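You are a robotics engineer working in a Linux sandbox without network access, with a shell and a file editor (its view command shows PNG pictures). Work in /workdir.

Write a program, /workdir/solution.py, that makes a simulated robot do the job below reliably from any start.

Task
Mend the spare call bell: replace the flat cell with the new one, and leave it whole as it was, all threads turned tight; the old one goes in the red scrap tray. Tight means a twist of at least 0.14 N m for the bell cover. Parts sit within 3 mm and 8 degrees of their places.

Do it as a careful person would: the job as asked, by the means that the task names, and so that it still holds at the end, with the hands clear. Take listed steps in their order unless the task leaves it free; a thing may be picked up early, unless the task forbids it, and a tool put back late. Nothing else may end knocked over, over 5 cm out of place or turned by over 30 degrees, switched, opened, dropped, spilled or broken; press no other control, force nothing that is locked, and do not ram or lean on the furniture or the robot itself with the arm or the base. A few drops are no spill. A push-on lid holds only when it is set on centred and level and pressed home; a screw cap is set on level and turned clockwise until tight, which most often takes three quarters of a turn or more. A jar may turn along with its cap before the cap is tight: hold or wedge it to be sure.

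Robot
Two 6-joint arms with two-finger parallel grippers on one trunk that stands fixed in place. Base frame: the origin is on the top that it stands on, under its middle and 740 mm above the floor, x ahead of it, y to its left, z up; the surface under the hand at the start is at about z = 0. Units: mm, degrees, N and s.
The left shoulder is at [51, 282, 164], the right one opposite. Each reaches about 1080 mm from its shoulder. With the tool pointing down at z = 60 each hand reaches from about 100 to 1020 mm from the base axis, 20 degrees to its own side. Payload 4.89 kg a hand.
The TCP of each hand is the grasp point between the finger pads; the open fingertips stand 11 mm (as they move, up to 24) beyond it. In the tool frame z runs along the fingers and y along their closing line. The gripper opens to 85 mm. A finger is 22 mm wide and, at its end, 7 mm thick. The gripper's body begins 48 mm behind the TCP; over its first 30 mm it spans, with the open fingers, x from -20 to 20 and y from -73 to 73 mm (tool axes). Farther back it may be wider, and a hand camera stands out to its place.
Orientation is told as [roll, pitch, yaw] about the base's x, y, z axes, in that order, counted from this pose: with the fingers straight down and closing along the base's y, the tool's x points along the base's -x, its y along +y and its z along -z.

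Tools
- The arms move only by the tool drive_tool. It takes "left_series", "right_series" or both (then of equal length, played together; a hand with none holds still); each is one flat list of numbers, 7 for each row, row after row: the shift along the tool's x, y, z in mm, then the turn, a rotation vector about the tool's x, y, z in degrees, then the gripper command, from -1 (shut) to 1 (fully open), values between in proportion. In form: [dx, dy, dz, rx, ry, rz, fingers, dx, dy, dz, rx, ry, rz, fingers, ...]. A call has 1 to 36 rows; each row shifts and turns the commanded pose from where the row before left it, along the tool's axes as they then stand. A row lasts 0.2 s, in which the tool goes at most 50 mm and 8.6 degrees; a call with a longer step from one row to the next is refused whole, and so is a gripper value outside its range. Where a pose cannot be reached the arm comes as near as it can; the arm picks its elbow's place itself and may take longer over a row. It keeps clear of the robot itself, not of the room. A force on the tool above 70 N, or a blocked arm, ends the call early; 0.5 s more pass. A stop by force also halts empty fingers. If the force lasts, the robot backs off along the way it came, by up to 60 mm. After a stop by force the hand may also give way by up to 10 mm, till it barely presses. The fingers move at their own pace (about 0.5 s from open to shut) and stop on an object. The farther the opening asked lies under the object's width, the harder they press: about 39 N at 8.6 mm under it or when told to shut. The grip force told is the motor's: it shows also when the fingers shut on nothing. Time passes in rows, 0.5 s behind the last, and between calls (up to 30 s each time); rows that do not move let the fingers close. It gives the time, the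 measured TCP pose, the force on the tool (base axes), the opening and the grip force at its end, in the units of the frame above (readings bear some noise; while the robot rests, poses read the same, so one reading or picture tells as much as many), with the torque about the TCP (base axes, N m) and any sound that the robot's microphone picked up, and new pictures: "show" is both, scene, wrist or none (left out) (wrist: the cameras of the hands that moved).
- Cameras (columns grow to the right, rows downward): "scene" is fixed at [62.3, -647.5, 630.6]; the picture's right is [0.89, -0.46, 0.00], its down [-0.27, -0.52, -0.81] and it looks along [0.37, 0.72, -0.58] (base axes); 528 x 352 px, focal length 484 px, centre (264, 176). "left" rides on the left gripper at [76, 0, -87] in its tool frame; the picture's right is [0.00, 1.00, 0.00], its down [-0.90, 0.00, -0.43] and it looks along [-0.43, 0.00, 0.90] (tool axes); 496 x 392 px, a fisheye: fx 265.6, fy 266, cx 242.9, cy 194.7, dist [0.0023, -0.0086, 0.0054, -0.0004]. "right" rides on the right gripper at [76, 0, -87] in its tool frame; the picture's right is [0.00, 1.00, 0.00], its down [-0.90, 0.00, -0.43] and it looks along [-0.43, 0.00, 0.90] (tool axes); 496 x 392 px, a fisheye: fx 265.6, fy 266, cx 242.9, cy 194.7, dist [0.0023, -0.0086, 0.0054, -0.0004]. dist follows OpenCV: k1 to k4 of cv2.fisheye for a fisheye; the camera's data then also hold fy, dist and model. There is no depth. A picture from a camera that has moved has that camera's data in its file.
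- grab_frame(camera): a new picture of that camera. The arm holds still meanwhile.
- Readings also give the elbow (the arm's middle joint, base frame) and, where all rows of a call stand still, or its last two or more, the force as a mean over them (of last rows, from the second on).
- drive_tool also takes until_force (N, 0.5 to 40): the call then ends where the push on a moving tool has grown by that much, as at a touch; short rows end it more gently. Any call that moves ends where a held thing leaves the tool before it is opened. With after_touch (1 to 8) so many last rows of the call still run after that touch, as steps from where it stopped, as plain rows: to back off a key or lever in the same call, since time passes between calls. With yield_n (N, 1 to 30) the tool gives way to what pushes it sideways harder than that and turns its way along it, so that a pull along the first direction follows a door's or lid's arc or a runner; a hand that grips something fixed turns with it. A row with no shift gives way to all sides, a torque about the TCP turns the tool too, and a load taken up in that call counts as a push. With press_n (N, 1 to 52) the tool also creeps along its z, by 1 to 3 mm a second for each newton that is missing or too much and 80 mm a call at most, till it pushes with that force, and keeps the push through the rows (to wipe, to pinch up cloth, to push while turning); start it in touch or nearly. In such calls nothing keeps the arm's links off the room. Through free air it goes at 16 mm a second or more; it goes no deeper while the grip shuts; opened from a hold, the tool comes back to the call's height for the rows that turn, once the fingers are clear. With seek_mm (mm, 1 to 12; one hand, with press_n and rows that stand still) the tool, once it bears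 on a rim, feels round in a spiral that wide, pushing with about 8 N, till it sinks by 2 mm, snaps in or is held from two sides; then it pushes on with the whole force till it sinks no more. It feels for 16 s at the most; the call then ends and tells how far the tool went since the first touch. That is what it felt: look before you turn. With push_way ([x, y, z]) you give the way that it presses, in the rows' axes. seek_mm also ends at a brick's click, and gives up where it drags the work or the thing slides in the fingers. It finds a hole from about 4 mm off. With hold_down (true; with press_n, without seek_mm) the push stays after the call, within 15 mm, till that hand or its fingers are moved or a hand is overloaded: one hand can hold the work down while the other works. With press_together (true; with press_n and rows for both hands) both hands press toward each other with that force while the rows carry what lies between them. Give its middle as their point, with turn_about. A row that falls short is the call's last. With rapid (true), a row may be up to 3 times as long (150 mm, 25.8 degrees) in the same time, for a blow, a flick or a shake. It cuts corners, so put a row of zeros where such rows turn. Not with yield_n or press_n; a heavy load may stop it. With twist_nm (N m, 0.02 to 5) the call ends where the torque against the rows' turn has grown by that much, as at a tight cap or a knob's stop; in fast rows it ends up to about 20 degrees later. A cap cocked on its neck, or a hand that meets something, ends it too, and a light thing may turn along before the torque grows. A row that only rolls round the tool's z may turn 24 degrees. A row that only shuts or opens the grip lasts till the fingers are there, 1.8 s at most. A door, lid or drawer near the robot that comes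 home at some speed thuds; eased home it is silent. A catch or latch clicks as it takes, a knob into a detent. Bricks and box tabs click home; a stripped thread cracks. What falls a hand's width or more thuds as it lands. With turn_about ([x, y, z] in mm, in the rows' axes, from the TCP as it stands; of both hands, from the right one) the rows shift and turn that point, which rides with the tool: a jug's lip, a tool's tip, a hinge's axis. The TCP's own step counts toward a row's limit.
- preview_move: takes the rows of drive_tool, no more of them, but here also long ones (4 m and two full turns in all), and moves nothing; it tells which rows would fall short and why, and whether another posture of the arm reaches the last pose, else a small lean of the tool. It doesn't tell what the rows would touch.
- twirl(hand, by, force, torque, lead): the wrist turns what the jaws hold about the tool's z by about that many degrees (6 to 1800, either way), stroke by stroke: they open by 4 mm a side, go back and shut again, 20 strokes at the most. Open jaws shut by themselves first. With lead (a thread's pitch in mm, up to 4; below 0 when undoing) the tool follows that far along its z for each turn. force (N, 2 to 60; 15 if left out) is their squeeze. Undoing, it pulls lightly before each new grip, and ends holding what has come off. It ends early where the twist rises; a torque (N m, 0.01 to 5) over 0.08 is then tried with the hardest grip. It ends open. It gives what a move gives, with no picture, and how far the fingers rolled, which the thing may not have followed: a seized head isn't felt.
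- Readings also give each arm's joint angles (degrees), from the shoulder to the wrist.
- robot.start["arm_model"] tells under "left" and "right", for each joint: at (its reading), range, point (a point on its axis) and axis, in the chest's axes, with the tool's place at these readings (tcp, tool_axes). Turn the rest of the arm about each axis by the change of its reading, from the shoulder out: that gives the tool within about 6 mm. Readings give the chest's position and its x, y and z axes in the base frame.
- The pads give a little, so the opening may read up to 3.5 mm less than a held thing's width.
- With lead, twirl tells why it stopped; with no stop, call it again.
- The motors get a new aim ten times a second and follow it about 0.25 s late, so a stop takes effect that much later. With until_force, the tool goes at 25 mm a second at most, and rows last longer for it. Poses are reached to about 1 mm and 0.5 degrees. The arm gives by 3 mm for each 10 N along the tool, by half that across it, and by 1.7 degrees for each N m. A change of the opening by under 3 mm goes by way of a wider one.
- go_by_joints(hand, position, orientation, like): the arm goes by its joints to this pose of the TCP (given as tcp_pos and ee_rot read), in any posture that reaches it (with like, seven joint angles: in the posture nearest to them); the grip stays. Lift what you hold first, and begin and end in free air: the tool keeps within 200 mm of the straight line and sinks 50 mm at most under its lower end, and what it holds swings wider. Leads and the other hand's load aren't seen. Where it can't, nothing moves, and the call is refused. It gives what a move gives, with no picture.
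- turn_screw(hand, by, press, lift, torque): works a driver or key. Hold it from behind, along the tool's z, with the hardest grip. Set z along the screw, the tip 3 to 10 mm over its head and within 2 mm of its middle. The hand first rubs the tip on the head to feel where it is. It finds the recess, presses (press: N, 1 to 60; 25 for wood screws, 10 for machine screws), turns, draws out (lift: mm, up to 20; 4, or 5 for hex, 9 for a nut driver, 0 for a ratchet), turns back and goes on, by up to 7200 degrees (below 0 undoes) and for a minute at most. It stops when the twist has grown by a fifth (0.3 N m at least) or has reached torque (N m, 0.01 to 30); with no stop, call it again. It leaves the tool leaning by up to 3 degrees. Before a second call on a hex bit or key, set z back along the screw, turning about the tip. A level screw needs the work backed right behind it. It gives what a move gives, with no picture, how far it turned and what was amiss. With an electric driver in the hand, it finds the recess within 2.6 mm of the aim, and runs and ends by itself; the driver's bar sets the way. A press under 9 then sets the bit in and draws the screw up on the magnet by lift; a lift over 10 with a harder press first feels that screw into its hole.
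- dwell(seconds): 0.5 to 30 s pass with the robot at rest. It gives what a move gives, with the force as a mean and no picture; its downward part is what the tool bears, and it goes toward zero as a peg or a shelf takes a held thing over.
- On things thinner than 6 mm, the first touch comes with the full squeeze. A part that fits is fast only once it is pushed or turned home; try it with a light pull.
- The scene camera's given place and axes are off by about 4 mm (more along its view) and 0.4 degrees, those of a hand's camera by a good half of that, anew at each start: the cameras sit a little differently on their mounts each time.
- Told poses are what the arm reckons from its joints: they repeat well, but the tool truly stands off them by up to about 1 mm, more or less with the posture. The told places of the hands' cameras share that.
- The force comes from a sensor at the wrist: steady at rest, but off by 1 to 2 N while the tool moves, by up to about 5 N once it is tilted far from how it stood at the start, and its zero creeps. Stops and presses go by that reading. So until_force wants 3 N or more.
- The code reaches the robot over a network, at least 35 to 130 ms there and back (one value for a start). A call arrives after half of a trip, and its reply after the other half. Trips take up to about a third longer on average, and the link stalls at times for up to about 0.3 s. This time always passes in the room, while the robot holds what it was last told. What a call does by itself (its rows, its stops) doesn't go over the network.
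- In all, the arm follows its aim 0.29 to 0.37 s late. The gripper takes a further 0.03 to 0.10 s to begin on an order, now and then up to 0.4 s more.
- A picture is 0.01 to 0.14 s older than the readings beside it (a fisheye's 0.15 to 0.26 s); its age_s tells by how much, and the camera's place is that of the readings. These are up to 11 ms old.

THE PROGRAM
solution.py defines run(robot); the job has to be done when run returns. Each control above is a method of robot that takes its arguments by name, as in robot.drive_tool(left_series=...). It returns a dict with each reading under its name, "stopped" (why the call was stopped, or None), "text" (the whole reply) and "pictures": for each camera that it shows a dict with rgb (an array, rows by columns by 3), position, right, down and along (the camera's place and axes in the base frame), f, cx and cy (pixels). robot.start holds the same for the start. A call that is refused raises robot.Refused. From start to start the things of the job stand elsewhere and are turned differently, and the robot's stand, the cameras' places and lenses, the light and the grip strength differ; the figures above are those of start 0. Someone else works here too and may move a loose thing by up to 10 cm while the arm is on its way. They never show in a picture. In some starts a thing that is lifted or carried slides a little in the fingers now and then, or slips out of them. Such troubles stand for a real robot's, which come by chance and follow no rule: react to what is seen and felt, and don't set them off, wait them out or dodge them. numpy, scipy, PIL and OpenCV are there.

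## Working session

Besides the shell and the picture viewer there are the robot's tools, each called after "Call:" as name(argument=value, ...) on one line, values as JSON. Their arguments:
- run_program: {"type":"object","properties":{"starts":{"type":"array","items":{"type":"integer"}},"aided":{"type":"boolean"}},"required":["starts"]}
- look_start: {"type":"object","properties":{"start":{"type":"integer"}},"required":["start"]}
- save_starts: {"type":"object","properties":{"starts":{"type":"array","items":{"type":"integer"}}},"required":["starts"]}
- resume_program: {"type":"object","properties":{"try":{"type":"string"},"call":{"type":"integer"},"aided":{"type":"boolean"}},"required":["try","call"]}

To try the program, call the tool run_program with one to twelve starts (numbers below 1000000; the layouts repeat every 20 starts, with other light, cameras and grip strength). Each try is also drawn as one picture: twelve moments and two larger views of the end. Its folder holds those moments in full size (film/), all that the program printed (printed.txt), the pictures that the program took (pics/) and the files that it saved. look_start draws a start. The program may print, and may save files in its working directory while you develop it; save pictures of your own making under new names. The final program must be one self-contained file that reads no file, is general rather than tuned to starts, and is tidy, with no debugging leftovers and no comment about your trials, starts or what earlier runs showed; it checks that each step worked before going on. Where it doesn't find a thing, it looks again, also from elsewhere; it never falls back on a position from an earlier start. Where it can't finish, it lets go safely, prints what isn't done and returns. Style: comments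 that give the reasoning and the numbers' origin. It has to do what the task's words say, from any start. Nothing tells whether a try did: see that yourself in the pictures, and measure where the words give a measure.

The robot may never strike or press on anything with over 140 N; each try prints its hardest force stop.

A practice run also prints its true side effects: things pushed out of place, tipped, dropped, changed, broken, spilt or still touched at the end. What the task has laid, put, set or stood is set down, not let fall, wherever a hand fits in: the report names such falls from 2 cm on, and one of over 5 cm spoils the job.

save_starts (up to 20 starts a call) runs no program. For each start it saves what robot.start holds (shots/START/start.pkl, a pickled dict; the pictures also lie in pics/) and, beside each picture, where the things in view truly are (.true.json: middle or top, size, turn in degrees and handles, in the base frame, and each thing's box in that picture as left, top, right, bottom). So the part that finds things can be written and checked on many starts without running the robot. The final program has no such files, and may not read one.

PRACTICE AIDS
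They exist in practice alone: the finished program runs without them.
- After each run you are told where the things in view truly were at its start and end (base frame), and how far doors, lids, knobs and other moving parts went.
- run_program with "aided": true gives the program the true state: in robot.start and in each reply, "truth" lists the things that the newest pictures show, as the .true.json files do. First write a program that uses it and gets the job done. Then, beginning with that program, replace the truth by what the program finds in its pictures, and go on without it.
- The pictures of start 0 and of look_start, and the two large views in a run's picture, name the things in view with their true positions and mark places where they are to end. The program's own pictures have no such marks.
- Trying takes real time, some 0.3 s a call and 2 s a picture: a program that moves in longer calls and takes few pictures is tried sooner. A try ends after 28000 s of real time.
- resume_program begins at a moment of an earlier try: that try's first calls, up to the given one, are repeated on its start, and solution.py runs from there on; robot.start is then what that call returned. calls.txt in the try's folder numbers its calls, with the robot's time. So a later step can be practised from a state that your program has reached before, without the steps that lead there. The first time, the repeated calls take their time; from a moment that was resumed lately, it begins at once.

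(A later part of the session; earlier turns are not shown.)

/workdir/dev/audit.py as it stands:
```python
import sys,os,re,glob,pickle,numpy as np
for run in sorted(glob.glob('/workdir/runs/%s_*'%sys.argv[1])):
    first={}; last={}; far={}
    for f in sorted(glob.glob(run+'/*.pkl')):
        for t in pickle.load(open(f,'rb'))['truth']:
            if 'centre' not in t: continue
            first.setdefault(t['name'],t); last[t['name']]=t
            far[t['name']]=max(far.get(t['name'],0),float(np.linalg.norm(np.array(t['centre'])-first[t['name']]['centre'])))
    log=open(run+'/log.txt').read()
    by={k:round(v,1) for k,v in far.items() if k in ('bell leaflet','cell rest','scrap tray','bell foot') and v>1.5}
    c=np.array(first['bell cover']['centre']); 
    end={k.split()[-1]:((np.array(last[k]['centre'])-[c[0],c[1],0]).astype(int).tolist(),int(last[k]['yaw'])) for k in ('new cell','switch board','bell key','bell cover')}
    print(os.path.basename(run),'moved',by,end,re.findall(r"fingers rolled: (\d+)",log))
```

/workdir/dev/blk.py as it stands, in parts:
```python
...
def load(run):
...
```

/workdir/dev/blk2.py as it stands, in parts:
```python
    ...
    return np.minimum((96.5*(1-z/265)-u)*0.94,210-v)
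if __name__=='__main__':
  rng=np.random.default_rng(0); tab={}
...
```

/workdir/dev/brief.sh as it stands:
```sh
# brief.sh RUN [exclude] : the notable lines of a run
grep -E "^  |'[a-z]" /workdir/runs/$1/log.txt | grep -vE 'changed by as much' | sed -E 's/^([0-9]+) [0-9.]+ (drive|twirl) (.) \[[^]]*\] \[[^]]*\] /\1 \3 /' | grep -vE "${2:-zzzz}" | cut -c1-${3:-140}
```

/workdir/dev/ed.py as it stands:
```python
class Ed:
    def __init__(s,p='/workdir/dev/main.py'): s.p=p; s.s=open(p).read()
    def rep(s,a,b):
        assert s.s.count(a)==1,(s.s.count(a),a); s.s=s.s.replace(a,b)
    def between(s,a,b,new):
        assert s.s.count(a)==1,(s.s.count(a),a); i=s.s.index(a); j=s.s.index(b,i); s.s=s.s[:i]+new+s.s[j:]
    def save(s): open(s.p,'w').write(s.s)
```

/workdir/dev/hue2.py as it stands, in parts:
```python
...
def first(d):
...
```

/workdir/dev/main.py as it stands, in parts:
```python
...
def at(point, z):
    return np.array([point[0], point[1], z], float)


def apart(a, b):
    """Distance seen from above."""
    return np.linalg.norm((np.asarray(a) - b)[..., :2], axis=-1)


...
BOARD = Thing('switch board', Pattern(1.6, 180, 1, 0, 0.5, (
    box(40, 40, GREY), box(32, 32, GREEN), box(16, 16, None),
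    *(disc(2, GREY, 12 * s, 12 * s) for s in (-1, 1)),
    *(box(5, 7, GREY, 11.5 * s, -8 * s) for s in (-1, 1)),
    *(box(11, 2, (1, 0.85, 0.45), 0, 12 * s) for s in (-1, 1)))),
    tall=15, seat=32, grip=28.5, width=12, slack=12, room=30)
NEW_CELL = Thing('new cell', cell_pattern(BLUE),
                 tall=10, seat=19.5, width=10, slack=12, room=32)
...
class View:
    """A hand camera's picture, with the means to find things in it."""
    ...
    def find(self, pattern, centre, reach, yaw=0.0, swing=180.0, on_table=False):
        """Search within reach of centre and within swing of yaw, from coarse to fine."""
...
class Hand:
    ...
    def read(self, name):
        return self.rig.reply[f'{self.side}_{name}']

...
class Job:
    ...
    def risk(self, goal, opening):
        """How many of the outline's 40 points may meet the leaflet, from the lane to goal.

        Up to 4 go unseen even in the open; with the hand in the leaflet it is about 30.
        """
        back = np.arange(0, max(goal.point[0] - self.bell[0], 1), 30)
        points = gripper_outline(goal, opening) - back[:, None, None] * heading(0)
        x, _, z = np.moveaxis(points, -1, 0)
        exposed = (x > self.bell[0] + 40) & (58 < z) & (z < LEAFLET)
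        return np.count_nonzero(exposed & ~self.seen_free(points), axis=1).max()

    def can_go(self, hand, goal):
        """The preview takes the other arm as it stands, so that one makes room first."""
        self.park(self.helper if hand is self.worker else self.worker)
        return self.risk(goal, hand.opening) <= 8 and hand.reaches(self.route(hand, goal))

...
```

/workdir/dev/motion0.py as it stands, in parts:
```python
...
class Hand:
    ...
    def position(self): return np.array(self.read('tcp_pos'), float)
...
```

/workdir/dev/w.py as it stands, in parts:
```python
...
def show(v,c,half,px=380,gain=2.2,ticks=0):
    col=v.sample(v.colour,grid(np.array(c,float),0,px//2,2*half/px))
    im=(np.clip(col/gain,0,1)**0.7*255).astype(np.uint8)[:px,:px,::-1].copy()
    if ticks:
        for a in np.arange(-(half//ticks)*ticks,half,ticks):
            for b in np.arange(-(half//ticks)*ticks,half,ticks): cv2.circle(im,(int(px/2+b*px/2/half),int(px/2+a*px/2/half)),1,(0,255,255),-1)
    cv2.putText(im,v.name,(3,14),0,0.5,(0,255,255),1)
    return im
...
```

```bash
cd /workdir; python3 dev/audit.py 043
```

```text
043_start133 moved {} {'cell': ([0, -1, 25], -91), 'board': ([-1, -1, 39], -90), 'key': ([-1, 0, 49], -91), 'cover': ([0, 0, 34], -91)} ['674']
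043_start134 moved {'scrap tray': 3.2} {'cell': ([0, -1, 25], -87), 'board': ([1, -1, 39], -90), 'key': ([0, 0, 49], -83), 'cover': ([0, 0, 34], -86)} ['697']
043_start135 moved {} {'cell': ([0, -1, 25], -91), 'board': ([0, -1, 39], -89), 'key': ([1, -1, 49], -90), 'cover': ([0, 0, 34], -89)} ['727']
043_start136 moved {} {'cell': ([0, -1, 25], -89), 'board': ([0, -1, 39], -90), 'key': ([0, 0, 49], -94), 'cover': ([0, 0, 34], -89)} ['689']
043_start137 moved {} {'cell': ([0, 0, 25], -89), 'board': ([0, 1, 39], -90), 'key': ([0, 0, 49], -81), 'cover': ([0, 0, 34], -81)} ['716']
043_start138 moved {} {'cell': ([0, -1, 25], -90), 'board': ([1, 0, 39], -90), 'key': ([0, -1, 49], -87), 'cover': ([0, 0, 34], -92)} ['720']
043_start139 moved {} {'cell': ([0, -1, 25], -89), 'board': ([0, 0, 39], -90), 'key': ([0, 0, 49], -87), 'cover': ([0, 0, 34], -90)} ['690']
043_start140 moved {} {'cell': ([0, 0, 25], -91), 'board': ([1, -1, 39], -90), 'key': ([-1, 0, 49], -85), 'cover': ([0, 0, 34], -95)} ['717']
043_start147 moved {} {'cell': ([0, -1, 25], -90), 'board': ([0, 0, 39], -90), 'key': ([0, -1, 49], -92), 'cover': ([0, 0, 34], -92)} ['730']
043_start154 moved {} {'cell': ([0, -1, 25], -87), 'board': ([1, -1, 39], -90), 'key': ([0, 0, 49], -88), 'cover': ([0, 0, 34], -92)} ['698']
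043_start157 moved {} {'cell': ([0, -1, 25], -90), 'board': ([0, -1, 39], -90), 'key': ([-1, 0, 49], -88), 'cover': ([0, 0, 34], -89)} ['718']
043_start158 moved {} {'cell': ([0, -1, 25], -88), 'board': ([0, 0, 39], -90), 'key': ([0, 0, 49], -90), 'cover': ([0, 0, 34], -87)} ['714']
```

```bash
cd /workdir; bash dev/brief.sh 043_start133 'chose|  no ' 100 | sed -n '/== put the switch board back/,/== put the key back/p'; for s in 136 138 158 140; do echo "--- $s"; bash dev/brief.sh 043_start$s 'chose|  no |see foot' 100 | grep -B2 -A3 MISHAP; done
```

```text
  == put the switch board back
  see switch board 0.84 [218.5, -74.9, 0.0] -88.44
  see foot 0.88 [354.4, -51.1, 0.0] 269.56
  see switch board 0.84 [218.6, -75.0, 0.0] 91.56
  grip left switch board 15.25 [218.6, -75.0, 28.5] 1.56 0.0 12
  touch l switch board tips [354.3, -51.6, 39.7] tcp 64.2
  touch l switch board tips [355.5, -51.0, 39.6] tcp 64.1
  touch l switch board tips [353.2, -51.0, 39.3] tcp 63.8
  touch l switch board tips [355.1, -50.0, 39.8] tcp 64.3
  touch l switch board tips [354.1, -52.0, 39.7] tcp 64.2
  MISHAP the switch board does not go down on its seat
  touch l switch board tips [218.7, -75.5, 3.9] tcp 28.4
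  == put the switch board back
  see switch board 0.83 [218.8, -75.6, 0.0] 92.0
  see foot 0.88 [353.9, -50.8, 0.0] 270.0
  see switch board 0.84 [218.9, -75.6, 0.0] -88.44
  grip left switch board 14.22 [218.9, -75.6, 28.5] 1.56 0.0 12
  touch l switch board tips [353.5, -51.1, 36.2] tcp 60.7
  == put the switch board back
    T switch board [354.0, -51.0, 39.0] -90.0 0
  see switch board 0.75 [353.4, -51.1, 32.0] -89.78
  see foot 0.87 [354.3, -51.1, 0.0] 269.56
  == put the key back
--- 136
  see key 0.82 [119.1, -94.7, 0.0] 0.0
  grip left key 2.21 [119.1, -94.7, 28.7] 0.0 0.0 29
  MISHAP the fingers missed the key
  == put the key back
    T bell key [80.0, -35.0, 7.0] -95.0 0
  see key NONE (0.09513717889785767, array([ 74.48369722, -48.97507209,   0.        ]))
--- 138
  see new cell 0.9 [49.9, -141.2, 0.0] -136.89
  grip right new cell 0.01 [49.9, -141.2, 26.5] 43.11 0 10
  MISHAP the fingers missed the new cell
  == lay the new cell ready
    T new cell [67.0, -50.0, 5.0] -137.0 11
  see new cell NONE (0.05985448881983757, array([   8.67018443, -167.20939765,    0.        ]))
--- 158
  see key 0.82 [112.0, 59.9, 0.0] 0.0
  grip right key 2.21 [112.0, 59.9, 28.7] 0.0 0.0 29
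  MISHAP the fingers missed the key
  == put the key back
    T bell key [174.0, 101.0, 7.0] -86.0 0
  see key NONE (0.09003958106040955, array([156.85871397,  59.07492794,   0.        ]))
--- 140
  see key 0.84 [257.0, -0.4, 42.0] 0.0
  grip right key 8.21 [257.0, -0.4, 70.7] 0.0 0.0 29
  MISHAP the key slipped from the fingers
  == take the key off
    T bell key [163.0, 56.0, 7.0] -83.0 0
  see key 0.83 [163.4, 55.3, 0.0] 0.0
--
  grip right switch board 24.31 [256.9, -0.3, 60.5] 1.56 0.0 12
176 r F [-0.2, 0.2, 0.1] w 6.8 0.0 ['stopped in row 11 (right hand): the held thing left the tool; t
  MISHAP the switch board slipped from the fingers
  == take the switch board off
    T switch board [219.0, -90.0, 7.0] -88.0 0
  see switch board 0.85 [219.4, -90.0, 0.0] -88.0
```

```bash
cd /workdir; python3 - <<'E'
import sys; sys.path.insert(0,'/workdir/dev')
from ed import Ed
e=Ed()
e.rep("        Up to 4 go unseen even in the open; with the hand in the leaflet it is about 30.\n",
      "        The views leave gaps, so a few count even in the open; in the leaflet most of them do.\n")
e.rep('''        """The preview takes the other arm as it stands, so that one makes room first."""
''','''        """Within reach, and at most a fifth of the outline in doubt.

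        The preview takes the other arm as it stands, so that one makes room first.
        """
''')
e.save()
import ast,re
s=open('/workdir/dev/main.py').read(); t=ast.parse(s)
names={n.name for n in ast.walk(t) if isinstance(n,(ast.FunctionDef,ast.ClassDef))}|{a.asname or a.name for n in ast.walk(t) if isinstance(n,(ast.Import,ast.ImportFrom)) for a in n.names}|{x.id for n in t.body if isinstance(n,ast.Assign) for x in ast.walk(n.targets[0]) if isinstance(x,ast.Name)}
print('unused:',[n for n in names if len(re.findall(r'\b'+n+r'\b',s))<2])
E
awk 'length>100' dev/main.py; grep -nE "open\(|truth|pickle|import |print\(|start [0-9]|trial|earlier" dev/main.py; cp dev/main.py solution.py; cp dev/main.py dev/main_v6.py; diff dev/main_v5.py dev/main.py | grep '^>' | cut -c3- | sed -n 1,130p
```

```text
unused: ['run']
15:from copy import copy
16:from functools import lru_cache
17:from itertools import product
18:from typing import NamedTuple
20:import cv2
21:import numpy as np
22:from scipy.optimize import least_squares
23:from scipy.spatial.transform import Rotation
947:        The strokes are made here, as twirl's trial pull would lift the whole loose bell.
1230:            print(f'Could not {name}: {failure}.')
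1231:            print('Not done: ' + '; '.join(name for name, _ in steps[i:]) + '.')
1234:        print('The bell has its new cell and is closed tight; the old cell is in the tray.')
1240:        print(f'The hands could not be parked: {mishap}.')
from copy import copy
class NoWay(Mishap):
    """No pose that would serve is both safe and within reach."""


COVER = Thing('cover', Pattern(28, 0, 1.5, 1, 0.48, (
    def __init__(self, picture, opening, mount, table):
        hue = np.log(smooth[..., ::2] / smooth[..., 1:2])
        if table is None:
            # The table fills most of a camera's first picture: close in on its hue there.
            hues = hue[clear]
            table = np.median(hues, axis=0)
            for reach in (0.1, 0.05):
                table = np.median(hues[np.linalg.norm(hues - table, axis=-1) < reach], axis=0)
        self.table = table
        off = np.where(clear, np.linalg.norm(hue - table, axis=-1), np.inf)
        level = np.median(smooth[off <= max(0.05, off.min()), 1])
    def without(self, points, radius):
        """A copy in which level discs round these points are painted black."""
        view = copy(self)
        view.colour = self.colour.copy()
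        rim = radius * np.array([heading(yaw) for yaw in range(0, 360, 30)])
        for point in points:
            cv2.fillConvexPoly(view.colour, np.int32(self.pixel(point + rim).round()), BLACK)
        return view

LEAFLET = 265      # height of the leaflet, which stands behind the bell
HIGH = 380         # TCP height at which a hand passes over it
        self.table = None       # the table's hue in this hand's camera
        view = View(self.rig.reply['pictures'][self.side], self.width, self.mount, self.table)
        self.table = view.table
        return view
        self.seated = {FOOT}    # what was felt to go home, and is not in doubt since
    def seen_free(self, points):
        """Which points the views from high up show to be empty; the bell ends at 58 mm."""
        free = np.any([view.shows_free(points) for view in self.views], axis=0)
        return free | (points[..., 2] > 58) & (apart(points, self.bell) < 65)

    def risk(self, goal, opening):
        """How many of the outline's 40 points may meet the leaflet, from the lane to goal.

        The views leave gaps, so a few count even in the open; in the leaflet most of them do.
        """
        back = np.arange(0, max(goal.point[0] - self.bell[0], 1), 30)
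        points = gripper_outline(goal, opening) - back[:, None, None] * heading(0)
        x, _, z = np.moveaxis(points, -1, 0)
        exposed = (x > self.bell[0] + 40) & (58 < z) & (z < LEAFLET)
        return np.count_nonzero(exposed & ~self.seen_free(points), axis=1).max()

        """Within reach, and at most a fifth of the outline in doubt.

        The preview takes the other arm as it stands, so that one makes room first.
        """
        return self.risk(goal, hand.opening) <= 8 and hand.reaches(self.route(hand, goal))
        free = (height > 35) & self.seen_free(points)
        raise NoWay('no place within reach will do')
    def search(self, view, thing, place, reach, on_table=False):
        """Find a thing in a view; the foot's plus marks must not pass for a cell's red end."""
        if thing in (NEW_CELL, OLD_CELL):
            marks = [at(self.bell, 20) + 30 * heading(self.plus + turn) for turn in (-45, 45)]
            view = view.without(marks, 7)
        return view.find(thing.pattern, place, reach, on_table=on_table)

        return self.search(view, thing, self.bell, 330, on_table=thing is not TRAY)
            pose = Pose(at(point, max(point[2], 85)), yaw, lean)
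            if self.risk(pose, hand.opening) <= 2:  # A mere look is worth no risk.
                options.append((abs(yaw - side) / 30 + lean / 10, pose))
        match = self.search(view, thing, place, reach)
                try:
                    view = self.look_at(thing, place, side)
                except NoWay:  # as for a likeness that is printed on the leaflet
                    break
            offset = foot.place - self.bell
            self.push_foot_back(max(self.sides, key=lambda yaw: offset @ heading(yaw)))
    def push_foot_back(self, yaw):
        """Push on the foot's edge on that side, if it stands up, till it drops into the nest."""
            self.distrust_stack()
    def distrust_stack(self):
        """A part that has ridden up looks seated from above: build up anew from the foot."""
        self.seated -= {FOOT, BOARD, KEY}

    def clear_and_ready(self, part):
        """Have the part on its spot, and the one that goes under it on its seat."""
        self.achieve(lambda: self.take_off(part))
        if part is not BOARD:
            self.achieve(lambda: self.put_on(KEY if part is COVER else BOARD))
        elif FOOT not in self.seated:
            for yaw in self.sides:
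                self.push_foot_back(yaw)
            self.seated.add(FOOT)

        self.clear_and_ready(part)
        self.clear_and_ready(COVER)
            reply = self.rig.call('twirl', hand=hand.side, by=1080, force=20, lead=THREAD_PITCH,
                                  torque=TIGHT)
            turned += abs(reply.get('fingers rolled', 0))
            tight = 'rose to the torque' in (reply['stopped'] or '')
        # A cover that binds a quarter turn short of its two turns is jammed, not tight.
        if tight and turned > 630:
        else:
            self.distrust_stack()
```

Call:
run_program(starts=[201,202,203,204,205,206,207,208,209,210])

```text
start 201: the program ran to its end; ended at 595 s after 387 calls; force stops 0; side effects: none; picture: runs/044_start201/film.png
truly, at the start (base frame, mm): bell key middle [255.0, -100.0, 49.0], turned -90.0 degrees; new cell middle [389.0, -158.0, 5.0], turned 157.0 degrees; bell cover middle [255.0, -100.0, 34.0], turned -90.0 degrees; red scrap tray top [235.0, 100.0, 4.0], turned -90.0 degrees; bell leaflet middle [556.0, -164.0, 133.0], turned -91.0 degrees; scrap tray middle [235.0, 100.0, 15.0], turned -90.0 degrees; bell foot middle [255.0, -100.0, 24.0], turned -90.0 degrees
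truly, at the end (base frame, mm): bell key middle [255.0, -101.0, 49.0], turned -88.0 degrees; bell cover middle [255.0, -100.0, 34.0], turned -89.0 degrees; flat cell middle [234.0, 94.0, 9.0], turned -90.0 degrees; red scrap tray top [237.0, 97.0, 4.0], turned -90.0 degrees; bell leaflet middle [556.0, -164.0, 133.0], turned -91.0 degrees; cell rest middle [235.0, -260.0, 5.0], turned -90.0 degrees
The bell has its new cell and is closed tight; the old cell is in the tray.

start 202: the program ran to its end; ended at 640 s after 415 calls; force stops 0; side effects: none; picture: runs/044_start202/film.png
truly, at the start (base frame, mm): bell key middle [355.0, 0.0, 49.0], turned -90.0 degrees; new cell middle [264.0, -110.0, 5.0], turned 40.0 degrees; bell cover middle [355.0, 0.0, 34.0], turned -90.0 degrees; red scrap tray top [335.0, 200.0, 4.0], turned -90.0 degrees; bell leaflet middle [545.0, 8.0, 133.0], turned -99.0 degrees; scrap tray middle [335.0, 200.0, 15.0], turned -90.0 degrees; cell rest middle [335.0, -160.0, 5.0], turned -90.0 degrees; bell foot middle [355.0, 0.0, 24.0], turned -90.0 degrees
truly, at the end (base frame, mm): bell key middle [354.0, 0.0, 49.0], turned -89.0 degrees; new cell middle [355.0, -1.0, 25.0], turned -88.0 degrees; bell cover middle [355.0, 0.0, 34.0], turned -90.0 degrees; flat cell middle [334.0, 210.0, 9.0], turned -94.0 degrees; red scrap tray top [335.0, 200.0, 4.0], turned -90.0 degrees; scrap tray middle [335.0, 200.0, 15.0], turned -90.0 degrees
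The bell has its new cell and is closed tight; the old cell is in the tray.

start 203: the program ran to its end; ended at 590 s after 378 calls; force stops 0; side effects: none; picture: runs/044_start203/film.png
truly, at the start (base frame, mm): bell key middle [355.0, -100.0, 49.0], turned -90.0 degrees; new cell middle [272.0, -27.0, 5.0], turned 52.0 degrees; bell cover middle [355.0, -100.0, 34.0], turned -90.0 degrees; red scrap tray top [335.0, 100.0, 4.0], turned -90.0 degrees; bell leaflet middle [613.0, -153.0, 133.0], turned -74.0 degrees; scrap tray middle [335.0, 100.0, 15.0], turned -90.0 degrees; bell foot middle [355.0, -100.0, 24.0], turned -90.0 degrees
truly, at the end (base frame, mm): bell key middle [355.0, -100.0, 49.0], turned -86.0 degrees; bell cover middle [355.0, -100.0, 34.0], turned -96.0 degrees; flat cell middle [335.0, 91.0, 9.0], turned -95.0 degrees; red scrap tray top [335.0, 100.0, 4.0], turned -90.0 degrees; cell rest middle [335.0, -260.0, 5.0], turned -90.0 degrees
The bell has its new cell and is closed tight; the old cell is in the tray.

start 204: the program ran to its end; ended at 650 s after 424 calls; force stops 0; side effects: none; picture: runs/044_start204/film.png
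truly, at the start (base frame, mm): bell key middle [305.0, -50.0, 49.0], turned -90.0 degrees; new cell middle [194.0, -61.0, 5.0], turned 63.0 degrees; bell cover middle [305.0, -50.0, 34.0], turned -90.0 degrees; red scrap tray top [285.0, 150.0, 4.0], turned -90.0 degrees; bell leaflet middle [561.0, -22.0, 133.0], turned -77.0 degrees; scrap tray middle [285.0, 150.0, 15.0], turned -90.0 degrees; bell foot middle [305.0, -50.0, 24.0], turned -90.0 degrees
truly, at the end (base frame, mm): bell key middle [305.0, -50.0, 49.0], turned -88.0 degrees; bell cover middle [305.0, -50.0, 34.0], turned -76.0 degrees; flat cell middle [285.0, 144.0, 9.0], turned -91.0 degrees; red scrap tray top [286.0, 149.0, 4.0], turned -90.0 degrees
The bell has its new cell and is closed tight; the old cell is in the tray.

start 205: the program ran to its end; ended at 618 s after 372 calls; force stops 0; side effects: none; picture: runs/044_start205/film.png
truly, at the start (base frame, mm): bell key middle [255.0, -50.0, 49.0], turned -90.0 degrees; new cell middle [103.0, -99.0, 5.0], turned 143.0 degrees; bell cover middle [255.0, -50.0, 34.0], turned -90.0 degrees; red scrap tray top [235.0, 150.0, 4.0], turned -90.0 degrees; bell leaflet middle [454.0, 84.0, 133.0], turned -84.0 degrees; cell rest middle [235.0, -210.0, 5.0], turned -90.0 degrees; bell foot middle [255.0, -50.0, 24.0], turned -90.0 degrees
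truly, at the end (base frame, mm): bell key middle [255.0, -50.0, 49.0], turned -87.0 degrees; bell cover middle [255.0, -50.0, 34.0], turned -89.0 degrees; flat cell middle [233.0, 149.0, 9.0], turned -88.0 degrees; red scrap tray top [236.0, 148.0, 4.0], turned -90.0 degrees
The bell has its new cell and is closed tight; the old cell is in the tray.

start 206: the program ran to its end; ended at 636 s after 436 calls; force stops 0; side effects: none; picture: runs/044_start206/film.png
truly, at the start (base frame, mm): bell key middle [355.0, 0.0, 49.0], turned -90.0 degrees; new cell middle [280.0, -102.0, 5.0], turned -94.0 degrees; bell cover middle [355.0, 0.0, 34.0], turned -90.0 degrees; red scrap tray top [335.0, 200.0, 4.0], turned -90.0 degrees; bell leaflet middle [575.0, -49.0, 133.0], turned -78.0 degrees; scrap tray middle [335.0, 200.0, 15.0], turned -90.0 degrees; cell rest middle [335.0, -160.0, 5.0], turned -90.0 degrees; bell foot middle [355.0, 0.0, 24.0], turned -90.0 degrees
truly, at the end (base frame, mm): bell key middle [355.0, 1.0, 49.0], turned -97.0 degrees; new cell middle [355.0, 0.0, 25.0], turned -89.0 degrees; bell cover middle [355.0, 0.0, 34.0], turned -88.0 degrees; flat cell middle [335.0, 209.0, 9.0], turned -93.0 degrees; red scrap tray top [335.0, 200.0, 4.0], turned -90.0 degrees; scrap tray middle [335.0, 200.0, 15.0], turned -90.0 degrees
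The bell has its new cell and is closed tight; the old cell is in the tray.

start 207: the program ran to its end; ended at 702 s after 453 calls; force stops 0; side effects: none; picture: runs/044_start207/film.png
truly, at the start (base frame, mm): bell key middle [355.0, 50.0, 49.0], turned -90.0 degrees; new cell middle [269.0, -172.0, 5.0], turned -158.0 degrees; bell cover middle [355.0, 50.0, 34.0], turned -90.0 degrees; red scrap tray top [335.0, 250.0, 4.0], turned -90.0 degrees; bell leaflet middle [535.0, 106.0, 133.0], turned -101.0 degrees; scrap tray middle [335.0, 250.0, 15.0], turned -90.0 degrees; cell rest middle [335.0, -110.0, 5.0], turned -90.0 degrees
truly, at the end (base frame, mm): bell key middle [356.0, 50.0, 49.0], turned -88.0 degrees; bell cover middle [355.0, 50.0, 34.0], turned -88.0 degrees; flat cell middle [337.0, 259.0, 9.0], turned -95.0 degrees; red scrap tray top [335.0, 250.0, 4.0], turned -90.0 degrees; scrap tray middle [335.0, 250.0, 15.0], turned -90.0 degrees
The bell has its new cell and is closed tight; the old cell is in the tray.

start 208: the program ran to its end; ended at 675 s after 479 calls; force stops 0; side effects: none; picture: runs/044_start208/film.png
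truly, at the start (base frame, mm): bell key middle [355.0, 100.0, 49.0], turned -90.0 degrees; new cell middle [266.0, 162.0, 5.0], turned -102.0 degrees; bell cover middle [355.0, 100.0, 34.0], turned -90.0 degrees; red scrap tray top [335.0, 300.0, 4.0], turned -90.0 degrees; bell leaflet middle [551.0, 61.0, 133.0], turned -106.0 degrees; bell foot middle [355.0, 100.0, 24.0], turned -90.0 degrees; cell rest middle [335.0, -60.0, 5.0], turned -90.0 degrees; scrap tray middle [335.0, 300.0, 15.0], turned -90.0 degrees
truly, at the end (base frame, mm): bell key middle [356.0, 100.0, 49.0], turned -89.0 degrees; new cell middle [355.0, 99.0, 25.0], turned -89.0 degrees; bell cover middle [355.0, 100.0, 34.0], turned -88.0 degrees; flat cell middle [334.0, 311.0, 9.0], turned -89.0 degrees; red scrap tray top [335.0, 300.0, 4.0], turned -90.0 degrees; scrap tray middle [335.0, 300.0, 15.0], turned -90.0 degrees
The bell has its new cell and is closed tight; the old cell is in the tray.

start 209: the program ran to its end; ended at 587 s after 401 calls; force stops 0; side effects: none; picture: runs/044_start209/film.png
truly, at the start (base frame, mm): bell key middle [255.0, -50.0, 49.0], turned -90.0 degrees; new cell middle [418.0, -202.0, 5.0], turned -92.0 degrees; bell cover middle [255.0, -50.0, 34.0], turned -90.0 degrees; red scrap tray top [235.0, 150.0, 4.0], turned -90.0 degrees; bell leaflet middle [481.0, 65.0, 133.0], turned -83.0 degrees; cell rest middle [235.0, -210.0, 5.0], turned -90.0 degrees; scrap tray middle [235.0, 150.0, 15.0], turned -90.0 degrees; bell foot middle [255.0, -50.0, 24.0], turned -90.0 degrees
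truly, at the end (base frame, mm): bell key middle [256.0, -50.0, 49.0], turned -85.0 degrees; bell cover middle [255.0, -50.0, 34.0], turned -88.0 degrees; flat cell middle [235.0, 146.0, 9.0], turned -92.0 degrees; red scrap tray top [236.0, 148.0, 4.0], turned -90.0 degrees
The bell has its new cell and is closed tight; the old cell is in the tray.

start 210: the program ran to its end; ended at 604 s after 396 calls; force stops 0; side effects: none; picture: runs/044_start210/film.png
truly, at the start (base frame, mm): bell key middle [355.0, 50.0, 49.0], turned -90.0 degrees; new cell middle [210.0, 45.0, 5.0], turned -108.0 degrees; bell cover middle [355.0, 50.0, 34.0], turned -90.0 degrees; red scrap tray top [335.0, 250.0, 4.0], turned -90.0 degrees; bell leaflet middle [599.0, 15.0, 133.0], turned -79.0 degrees; cell rest middle [335.0, -110.0, 5.0], turned -90.0 degrees; bell foot middle [355.0, 50.0, 24.0], turned -90.0 degrees; scrap tray middle [335.0, 250.0, 15.0], turned -90.0 degrees
truly, at the end (base frame, mm): bell key middle [355.0, 49.0, 49.0], turned -83.0 degrees; bell cover middle [355.0, 50.0, 34.0], turned -90.0 degrees; flat cell middle [332.0, 258.0, 9.0], turned -93.0 degrees; red scrap tray top [335.0, 250.0, 4.0], turned -90.0 degrees; scrap tray middle [335.0, 250.0, 15.0], turned -90.0 degrees
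The bell has its new cell and is closed tight; the old cell is in the tray.
```

```bash
cd /workdir; cmp solution.py dev/main.py && cmp solution.py runs/044_start201/solution.py && echo same file; ls runs/044_start208; ls runs/044_start208/pics | head -4; ls runs/044_start208/pics | wc -l; head -3 runs/044_start208/calls.txt; cut -d' ' -f4- runs/044_*/calls.txt | sort | uniq -c; python3 - <<'E'
import glob,cv2,numpy as np
ims=[]
for r in sorted(glob.glob('/workdir/runs/044_*')):
    f=sorted(glob.glob(r+'/film/*.png')); pair=[]
    for g,t in ((f[0],'start'),(f[-1],'end')):
        im=cv2.imread(g)[:,20:620]; im=cv2.resize(np.clip(im*1.4,0,255).astype(np.uint8),(375,250),interpolation=cv2.INTER_AREA)
        cv2.putText(im,r[-3:]+' '+t,(3,14),0,0.5,(0,255,255),1); pair.append(im)
    ims.append(np.hstack(pair))
cv2.imwrite('/workdir/m1.png',np.vstack([np.hstack(ims[i:i+2]) for i in range(0,10,2)]))
E
```

```text
same file
calls.txt
film
film.png
pics
printed.txt
solution.py
000_left.json
000_left.png
000_right.json
000_right.png
122
1 1.5 s drive_tool
2 3.6 s drive_tool
3 4.5 s drive_tool
   2969 drive_tool
   1162 preview_move
     10 twirl
```

View /workdir/m1.png

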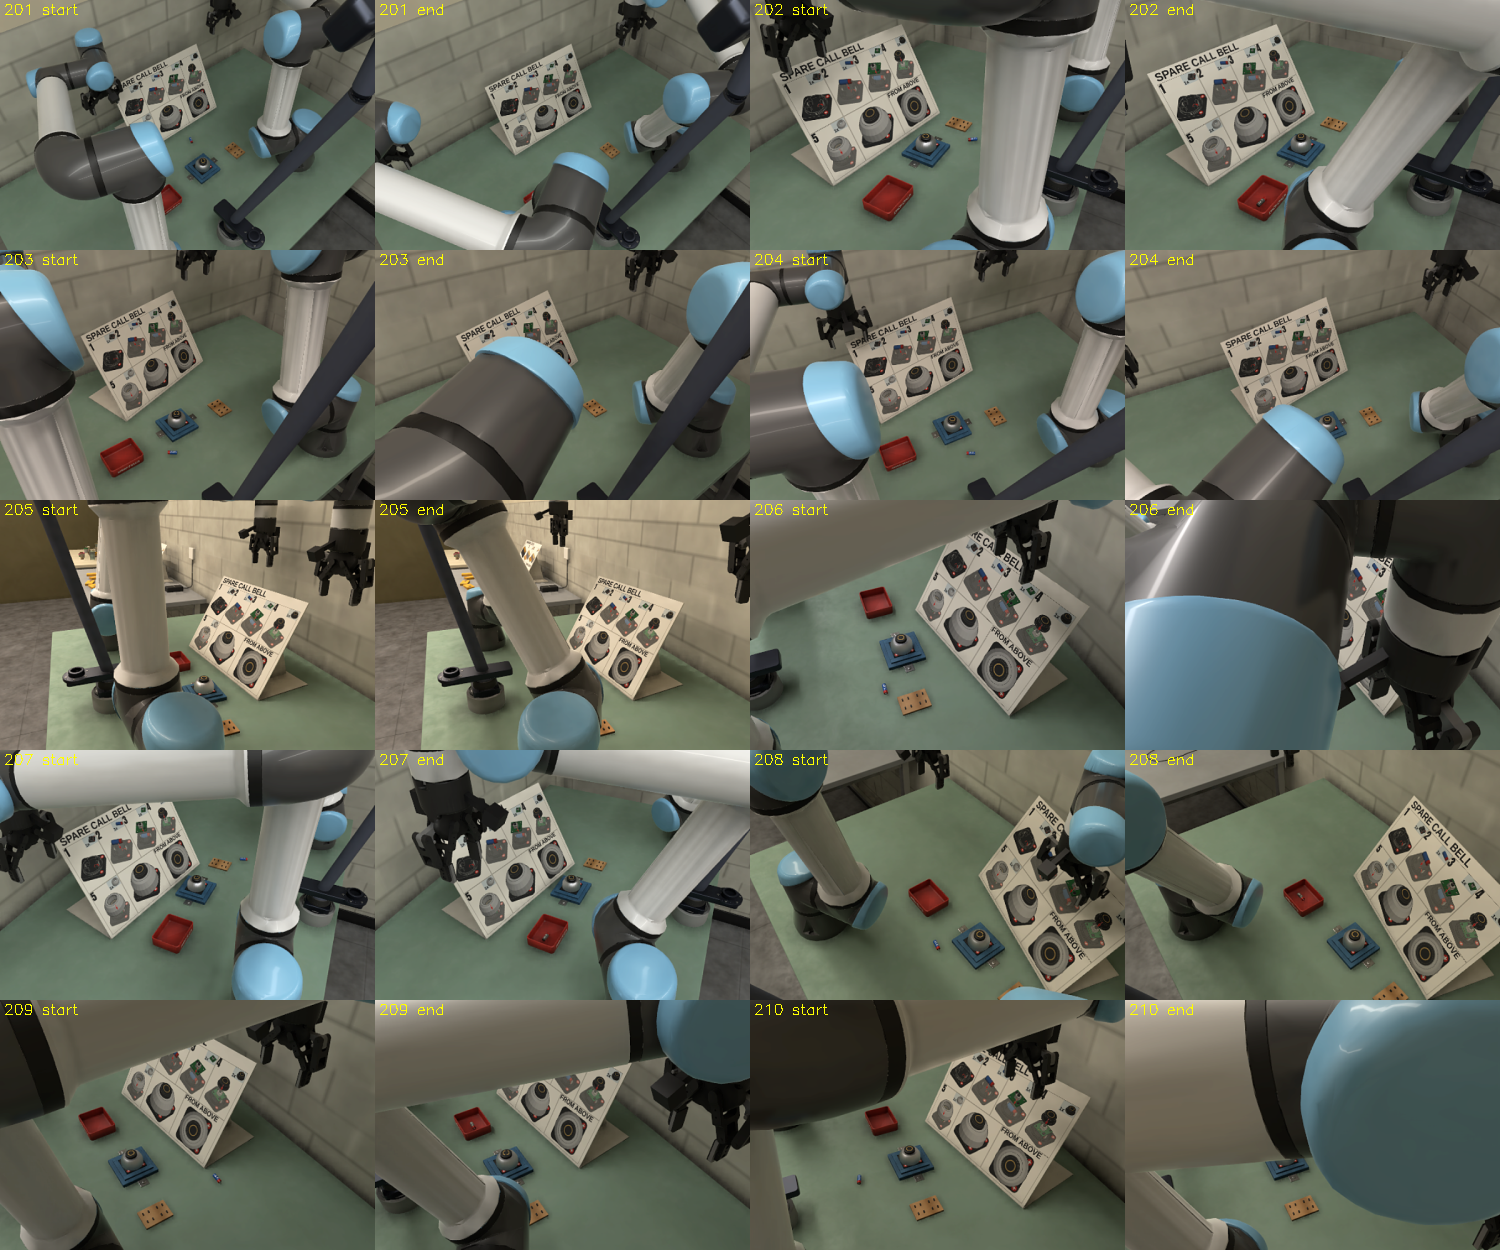

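```bash
cd /workdir; cat runs/044_start208/pics/$(ls runs/044_start208/pics | grep json | tail -1) | head -c 500; echo; cat > dev/inner.py <<'E'
import sys,json,os; sys.path.insert(0,'/workdir/dev')
from w import *
BELL={1:(255,-100),2:(355,0),3:(355,-100),4:(305,-50),5:(255,-50),6:(355,0),7:(355,50),8:(355,100),9:(255,-50),10:(355,50),11:(355,50),12:(305,-50),13:(355,-50),14:(255,-100),15:(355,50),16:(255,-50),17:(255,50),18:(205,0),19:(255,-50),0:(255,0)}
def views(run):
    tb={}; out=[]
    for f in sorted(glob.glob(run+'/pics/*.png')):
        n,side=os.path.basename(f)[:-4].split('_')
        if side=='scene' or int(n)==0: continue
        d=json.load(open(f[:-4]+'.json')); d=d.get('camera',d) if isinstance(d.get('camera'),dict) else d
        d['rgb']=cv2.imread(f)[:,:,::-1]
        v=View(d,20,np.zeros(6),tb.get(side)); tb[side]=v.table; v.name=run[-3:]+'/'+n; out.append(v)
    return out
if __name__=='__main__':
    cols=[]
    for run in sorted(glob.glob('/workdir/runs/%s_*'%sys.argv[1])):
        b=np.array([*BELL[int(run[-3:])%20],0.]); vs=views(run); near=[v for v in vs if apart(v.position,b)<45 and v.position[2]<260]
        col=[]
        for t in (NEW_CELL,BOARD):
            v=next(v for v in near[::-1] if v.find(t.pattern,at(b,t.seat),6,-90,6).score>0.66)
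            col.append(show(v,at(b,t.seat+t.pattern.height),36,150))
        col.append(show(vs[-1],at(b,48),36,150)); cols.append(np.vstack(col))
    ims=[np.hstack(cols)]
    if len(sys.argv)>2:
        row=[]
        for s in sys.argv[2:]:
            vs=views(glob.glob('/workdir/runs/%s_start%s'%(sys.argv[1],s))[0]); last=vs[-1]
            twin=min(vs[:22],key=lambda v:np.linalg.norm(v.position-last.position)+200*np.linalg.norm(v.axes-last.axes))
            for v in (twin,last):
                im=cv2.resize(np.clip(v.picture['rgb'][:,:,::-1]*1.4,0,255).astype(np.uint8),(375,296)); cv2.putText(im,v.name,(3,14),0,0.5,(0,255,255),1); row.append(im)
        ims.append(np.hstack(row))
    cv2.imwrite('/workdir/m1.png',np.vstack(ims))
E
python3 dev/inner.py 044 206 210
```

```text
{"position": [328.0, 100.0, 205.7], "right": [-0.0049, 1.0, 0.0023], "down": [0.903, 0.0034, 0.4295], "along": [0.4295, 0.0042, -0.9031], "f": 265.6, "cx": 242.9, "cy": 194.7, "fy": 266.0, "dist": [0.0023, -0.0086, 0.0054, -0.0004], "model": "fisheye", "age_s": 0.185}
```

View /workdir/m1.png

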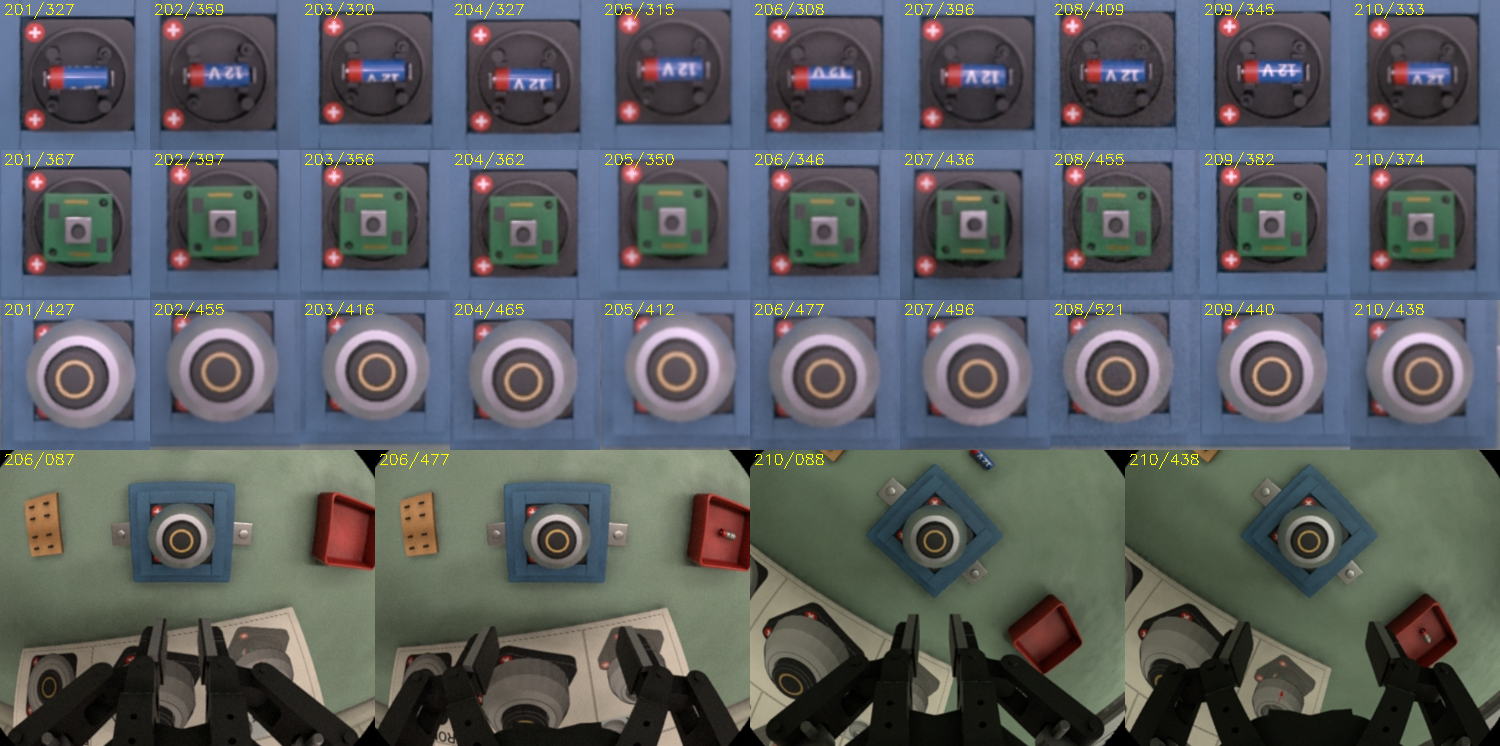

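Call:
run_program(starts=[211,212,213,214,215,216,217,218,219,220])

```text
start 211: the program ran to its end; ended at 716 s after 459 calls; force stops 0; side effects: none; picture: runs/045_start211/film.png
truly, at the start (base frame, mm): bell key middle [355.0, 50.0, 49.0], turned -90.0 degrees; new cell middle [444.0, -174.0, 5.0], turned -100.0 degrees; bell cover middle [355.0, 50.0, 34.0], turned -90.0 degrees; red scrap tray top [335.0, 250.0, 4.0], turned -90.0 degrees; bell leaflet middle [552.0, 174.0, 133.0], turned -102.0 degrees; cell rest middle [335.0, -110.0, 5.0], turned -90.0 degrees; bell foot middle [355.0, 50.0, 24.0], turned -90.0 degrees; scrap tray middle [335.0, 250.0, 15.0], turned -90.0 degrees
truly, at the end (base frame, mm): bell key middle [355.0, 49.0, 49.0], turned -91.0 degrees; new cell middle [355.0, 49.0, 25.0], turned -89.0 degrees; bell cover middle [355.0, 50.0, 34.0], turned -90.0 degrees; flat cell middle [334.0, 258.0, 9.0], turned -94.0 degrees; red scrap tray top [335.0, 250.0, 4.0], turned -90.0 degrees; scrap tray middle [335.0, 250.0, 15.0], turned -90.0 degrees; bell leaflet middle [552.0, 174.0, 133.0], turned -102.0 degrees
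The bell has its new cell and is closed tight; the old cell is in the tray.

start 212: the program ran to its end; ended at 602 s after 390 calls; force stops 0; side effects: none; picture: runs/045_start212/film.png
truly, at the start (base frame, mm): bell key middle [305.0, -50.0, 49.0], turned -90.0 degrees; new cell middle [316.0, -109.0, 9.0], turned -172.0 degrees; bell cover middle [305.0, -50.0, 34.0], turned -90.0 degrees; red scrap tray top [285.0, 150.0, 4.0], turned -90.0 degrees; bell leaflet middle [551.0, -88.0, 133.0], turned -83.0 degrees; scrap tray middle [285.0, 150.0, 15.0], turned -90.0 degrees; cell rest middle [285.0, -210.0, 5.0], turned -90.0 degrees; bell foot middle [305.0, -50.0, 24.0], turned -90.0 degrees
truly, at the end (base frame, mm): bell key middle [305.0, -51.0, 49.0], turned -85.0 degrees; bell cover middle [305.0, -50.0, 34.0], turned -91.0 degrees; flat cell middle [283.0, 145.0, 9.0], turned -90.0 degrees; red scrap tray top [286.0, 148.0, 4.0], turned -90.0 degrees
The bell has its new cell and is closed tight; the old cell is in the tray.

start 213: the program ran to its end; ended at 648 s after 446 calls; force stops 0; side effects: none; picture: runs/045_start213/film.png
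truly, at the start (base frame, mm): bell key middle [355.0, -50.0, 49.0], turned -90.0 degrees; new cell middle [471.0, -92.0, 5.0], turned 54.0 degrees; bell cover middle [355.0, -50.0, 34.0], turned -90.0 degrees; red scrap tray top [335.0, 150.0, 4.0], turned -90.0 degrees; bell leaflet middle [660.0, -19.0, 133.0], turned -87.0 degrees; cell rest middle [335.0, -210.0, 5.0], turned -90.0 degrees; bell foot middle [355.0, -50.0, 24.0], turned -90.0 degrees; scrap tray middle [335.0, 150.0, 15.0], turned -90.0 degrees
truly, at the end (base frame, mm): bell key middle [355.0, -50.0, 49.0], turned -82.0 degrees; bell cover middle [355.0, -50.0, 34.0], turned -89.0 degrees; flat cell middle [335.0, 143.0, 9.0], turned -94.0 degrees; red scrap tray top [335.0, 150.0, 4.0], turned -90.0 degrees; cell rest middle [335.0, -210.0, 5.0], turned -90.0 degrees
The bell has its new cell and is closed tight; the old cell is in the tray.

start 214: the program ran to its end; ended at 784 s after 532 calls; force stops 0; side effects: none; picture: runs/045_start214/film.png
truly, at the start (base frame, mm): bell key middle [255.0, -100.0, 49.0], turned -90.0 degrees; new cell middle [113.0, -248.0, 5.0], turned -121.0 degrees; bell cover middle [255.0, -100.0, 34.0], turned -90.0 degrees; red scrap tray top [235.0, 100.0, 4.0], turned -90.0 degrees; bell leaflet middle [460.0, -40.0, 133.0], turned -86.0 degrees; bell foot middle [255.0, -100.0, 24.0], turned -90.0 degrees; scrap tray middle [235.0, 100.0, 15.0], turned -90.0 degrees; cell rest middle [235.0, -260.0, 5.0], turned -90.0 degrees
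truly, at the end (base frame, mm): bell key middle [255.0, -101.0, 49.0], turned -89.0 degrees; bell cover middle [255.0, -100.0, 34.0], turned -86.0 degrees; flat cell middle [235.0, 93.0, 9.0], turned -90.0 degrees; red scrap tray top [236.0, 99.0, 4.0], turned -90.0 degrees; cell rest middle [235.0, -260.0, 5.0], turned -90.0 degrees
The bell has its new cell and is closed tight; the old cell is in the tray.

start 215: the program ran to its end; ended at 564 s after 390 calls; force stops 0; side effects: none; picture: runs/045_start215/film.png
truly, at the start (base frame, mm): bell key middle [355.0, 50.0, 49.0], turned -90.0 degrees; new cell middle [331.0, 155.0, 5.0], turned 95.0 degrees; bell cover middle [355.0, 50.0, 34.0], turned -90.0 degrees; red scrap tray top [335.0, 250.0, 4.0], turned -90.0 degrees; bell leaflet middle [551.0, 80.0, 133.0], turned -80.0 degrees; bell foot middle [355.0, 50.0, 24.0], turned -90.0 degrees; cell rest middle [335.0, -110.0, 5.0], turned -90.0 degrees; scrap tray middle [335.0, 250.0, 15.0], turned -90.0 degrees
truly, at the end (base frame, mm): bell key middle [355.0, 50.0, 49.0], turned -90.0 degrees; new cell middle [355.0, 49.0, 25.0], turned -88.0 degrees; bell cover middle [355.0, 50.0, 34.0], turned -97.0 degrees; flat cell middle [333.0, 259.0, 9.0], turned -93.0 degrees; red scrap tray top [335.0, 250.0, 4.0], turned -90.0 degrees; scrap tray middle [335.0, 250.0, 15.0], turned -90.0 degrees
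The bell has its new cell and is closed tight; the old cell is in the tray.

start 216: the program ran to its end; ended at 613 s after 403 calls; force stops 0; side effects: none; picture: runs/045_start216/film.png
truly, at the start (base frame, mm): bell key middle [255.0, -50.0, 49.0], turned -90.0 degrees; new cell middle [315.0, 74.0, 5.0], turned -20.0 degrees; bell cover middle [255.0, -50.0, 34.0], turned -90.0 degrees; red scrap tray top [235.0, 150.0, 4.0], turned -90.0 degrees; bell leaflet middle [462.0, 30.0, 133.0], turned -92.0 degrees; bell foot middle [255.0, -50.0, 24.0], turned -90.0 degrees; cell rest middle [235.0, -210.0, 5.0], turned -90.0 degrees; scrap tray middle [235.0, 150.0, 15.0], turned -90.0 degrees
truly, at the end (base frame, mm): bell key middle [255.0, -50.0, 49.0], turned -87.0 degrees; bell cover middle [255.0, -50.0, 34.0], turned -97.0 degrees; flat cell middle [236.0, 146.0, 9.0], turned -93.0 degrees; red scrap tray top [235.0, 149.0, 4.0], turned -90.0 degrees
The bell has its new cell and is closed tight; the old cell is in the tray.

start 217: the program ran to its end; ended at 577 s after 381 calls; force stops 0; side effects: none; picture: runs/045_start217/film.png
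truly, at the start (base frame, mm): bell key middle [255.0, 50.0, 49.0], turned -90.0 degrees; new cell middle [110.0, -118.0, 8.0], turned 108.0 degrees; bell cover middle [255.0, 50.0, 34.0], turned -90.0 degrees; red scrap tray top [235.0, 250.0, 4.0], turned -90.0 degrees; bell leaflet middle [467.0, 131.0, 133.0], turned -105.0 degrees; bell foot middle [255.0, 50.0, 24.0], turned -90.0 degrees
truly, at the end (base frame, mm): bell key middle [254.0, 50.0, 49.0], turned -87.0 degrees; bell cover middle [255.0, 50.0, 34.0], turned -86.0 degrees; flat cell middle [233.0, 259.0, 9.0], turned -93.0 degrees; red scrap tray top [235.0, 250.0, 4.0], turned -90.0 degrees; bell leaflet middle [467.0, 131.0, 133.0], turned -105.0 degrees; scrap tray middle [235.0, 250.0, 15.0], turned -90.0 degrees
The bell has its new cell and is closed tight; the old cell is in the tray.

start 218: the program ran to its end; ended at 586 s after 378 calls; force stops 0; side effects: none; picture: runs/045_start218/film.png
truly, at the start (base frame, mm): bell key middle [205.0, 0.0, 49.0], turned -90.0 degrees; new cell middle [49.0, -142.0, 5.0], turned -138.0 degrees; bell cover middle [205.0, 0.0, 34.0], turned -90.0 degrees; red scrap tray top [185.0, 200.0, 4.0], turned -90.0 degrees; bell leaflet middle [403.0, 120.0, 133.0], turned -95.0 degrees; scrap tray middle [185.0, 200.0, 15.0], turned -90.0 degrees; bell foot middle [205.0, 0.0, 24.0], turned -90.0 degrees
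truly, at the end (base frame, mm): bell key middle [205.0, 0.0, 49.0], turned -87.0 degrees; bell cover middle [205.0, 0.0, 34.0], turned -80.0 degrees; flat cell middle [186.0, 208.0, 9.0], turned -93.0 degrees; red scrap tray top [185.0, 200.0, 4.0], turned -90.0 degrees; bell leaflet middle [403.0, 120.0, 133.0], turned -95.0 degrees
The bell has its new cell and is closed tight; the old cell is in the tray.

start 219: the program ran to its end; ended at 690 s after 455 calls; force stops 0; side effects: none; picture: runs/045_start219/film.png
truly, at the start (base frame, mm): bell key middle [255.0, -50.0, 49.0], turned -90.0 degrees; bell cover middle [255.0, -50.0, 34.0], turned -90.0 degrees; red scrap tray top [235.0, 150.0, 4.0], turned -90.0 degrees; bell leaflet middle [496.0, 65.0, 133.0], turned -79.0 degrees; cell rest middle [235.0, -210.0, 5.0], turned -90.0 degrees; scrap tray middle [235.0, 150.0, 15.0], turned -90.0 degrees
truly, at the end (base frame, mm): bell key middle [255.0, -50.0, 49.0], turned -89.0 degrees; bell cover middle [255.0, -50.0, 34.0], turned -88.0 degrees; flat cell middle [232.0, 146.0, 9.0], turned -90.0 degrees; red scrap tray top [236.0, 148.0, 4.0], turned -90.0 degrees
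The bell has its new cell and is closed tight; the old cell is in the tray.

start 220: the program ran to its end; ended at 598 s after 385 calls; force stops 0; side effects: none; picture: runs/045_start220/film.png
truly, at the start (base frame, mm): bell key middle [255.0, 0.0, 49.0], turned -90.0 degrees; new cell middle [297.0, -100.0, 5.0], turned -45.0 degrees; bell cover middle [255.0, 0.0, 34.0], turned -90.0 degrees; red scrap tray top [235.0, 200.0, 4.0], turned -90.0 degrees; bell leaflet middle [502.0, -70.0, 133.0], turned -71.0 degrees; bell foot middle [255.0, 0.0, 24.0], turned -90.0 degrees; cell rest middle [235.0, -160.0, 5.0], turned -90.0 degrees
truly, at the end (base frame, mm): bell key middle [255.0, 0.0, 49.0], turned -82.0 degrees; new cell middle [255.0, 0.0, 25.0], turned -89.0 degrees; bell cover middle [255.0, 0.0, 34.0], turned -89.0 degrees; flat cell middle [235.0, 208.0, 9.0], turned -92.0 degrees; red scrap tray top [235.0, 200.0, 4.0], turned -90.0 degrees
The bell has its new cell and is closed tight; the old cell is in the tray.
```

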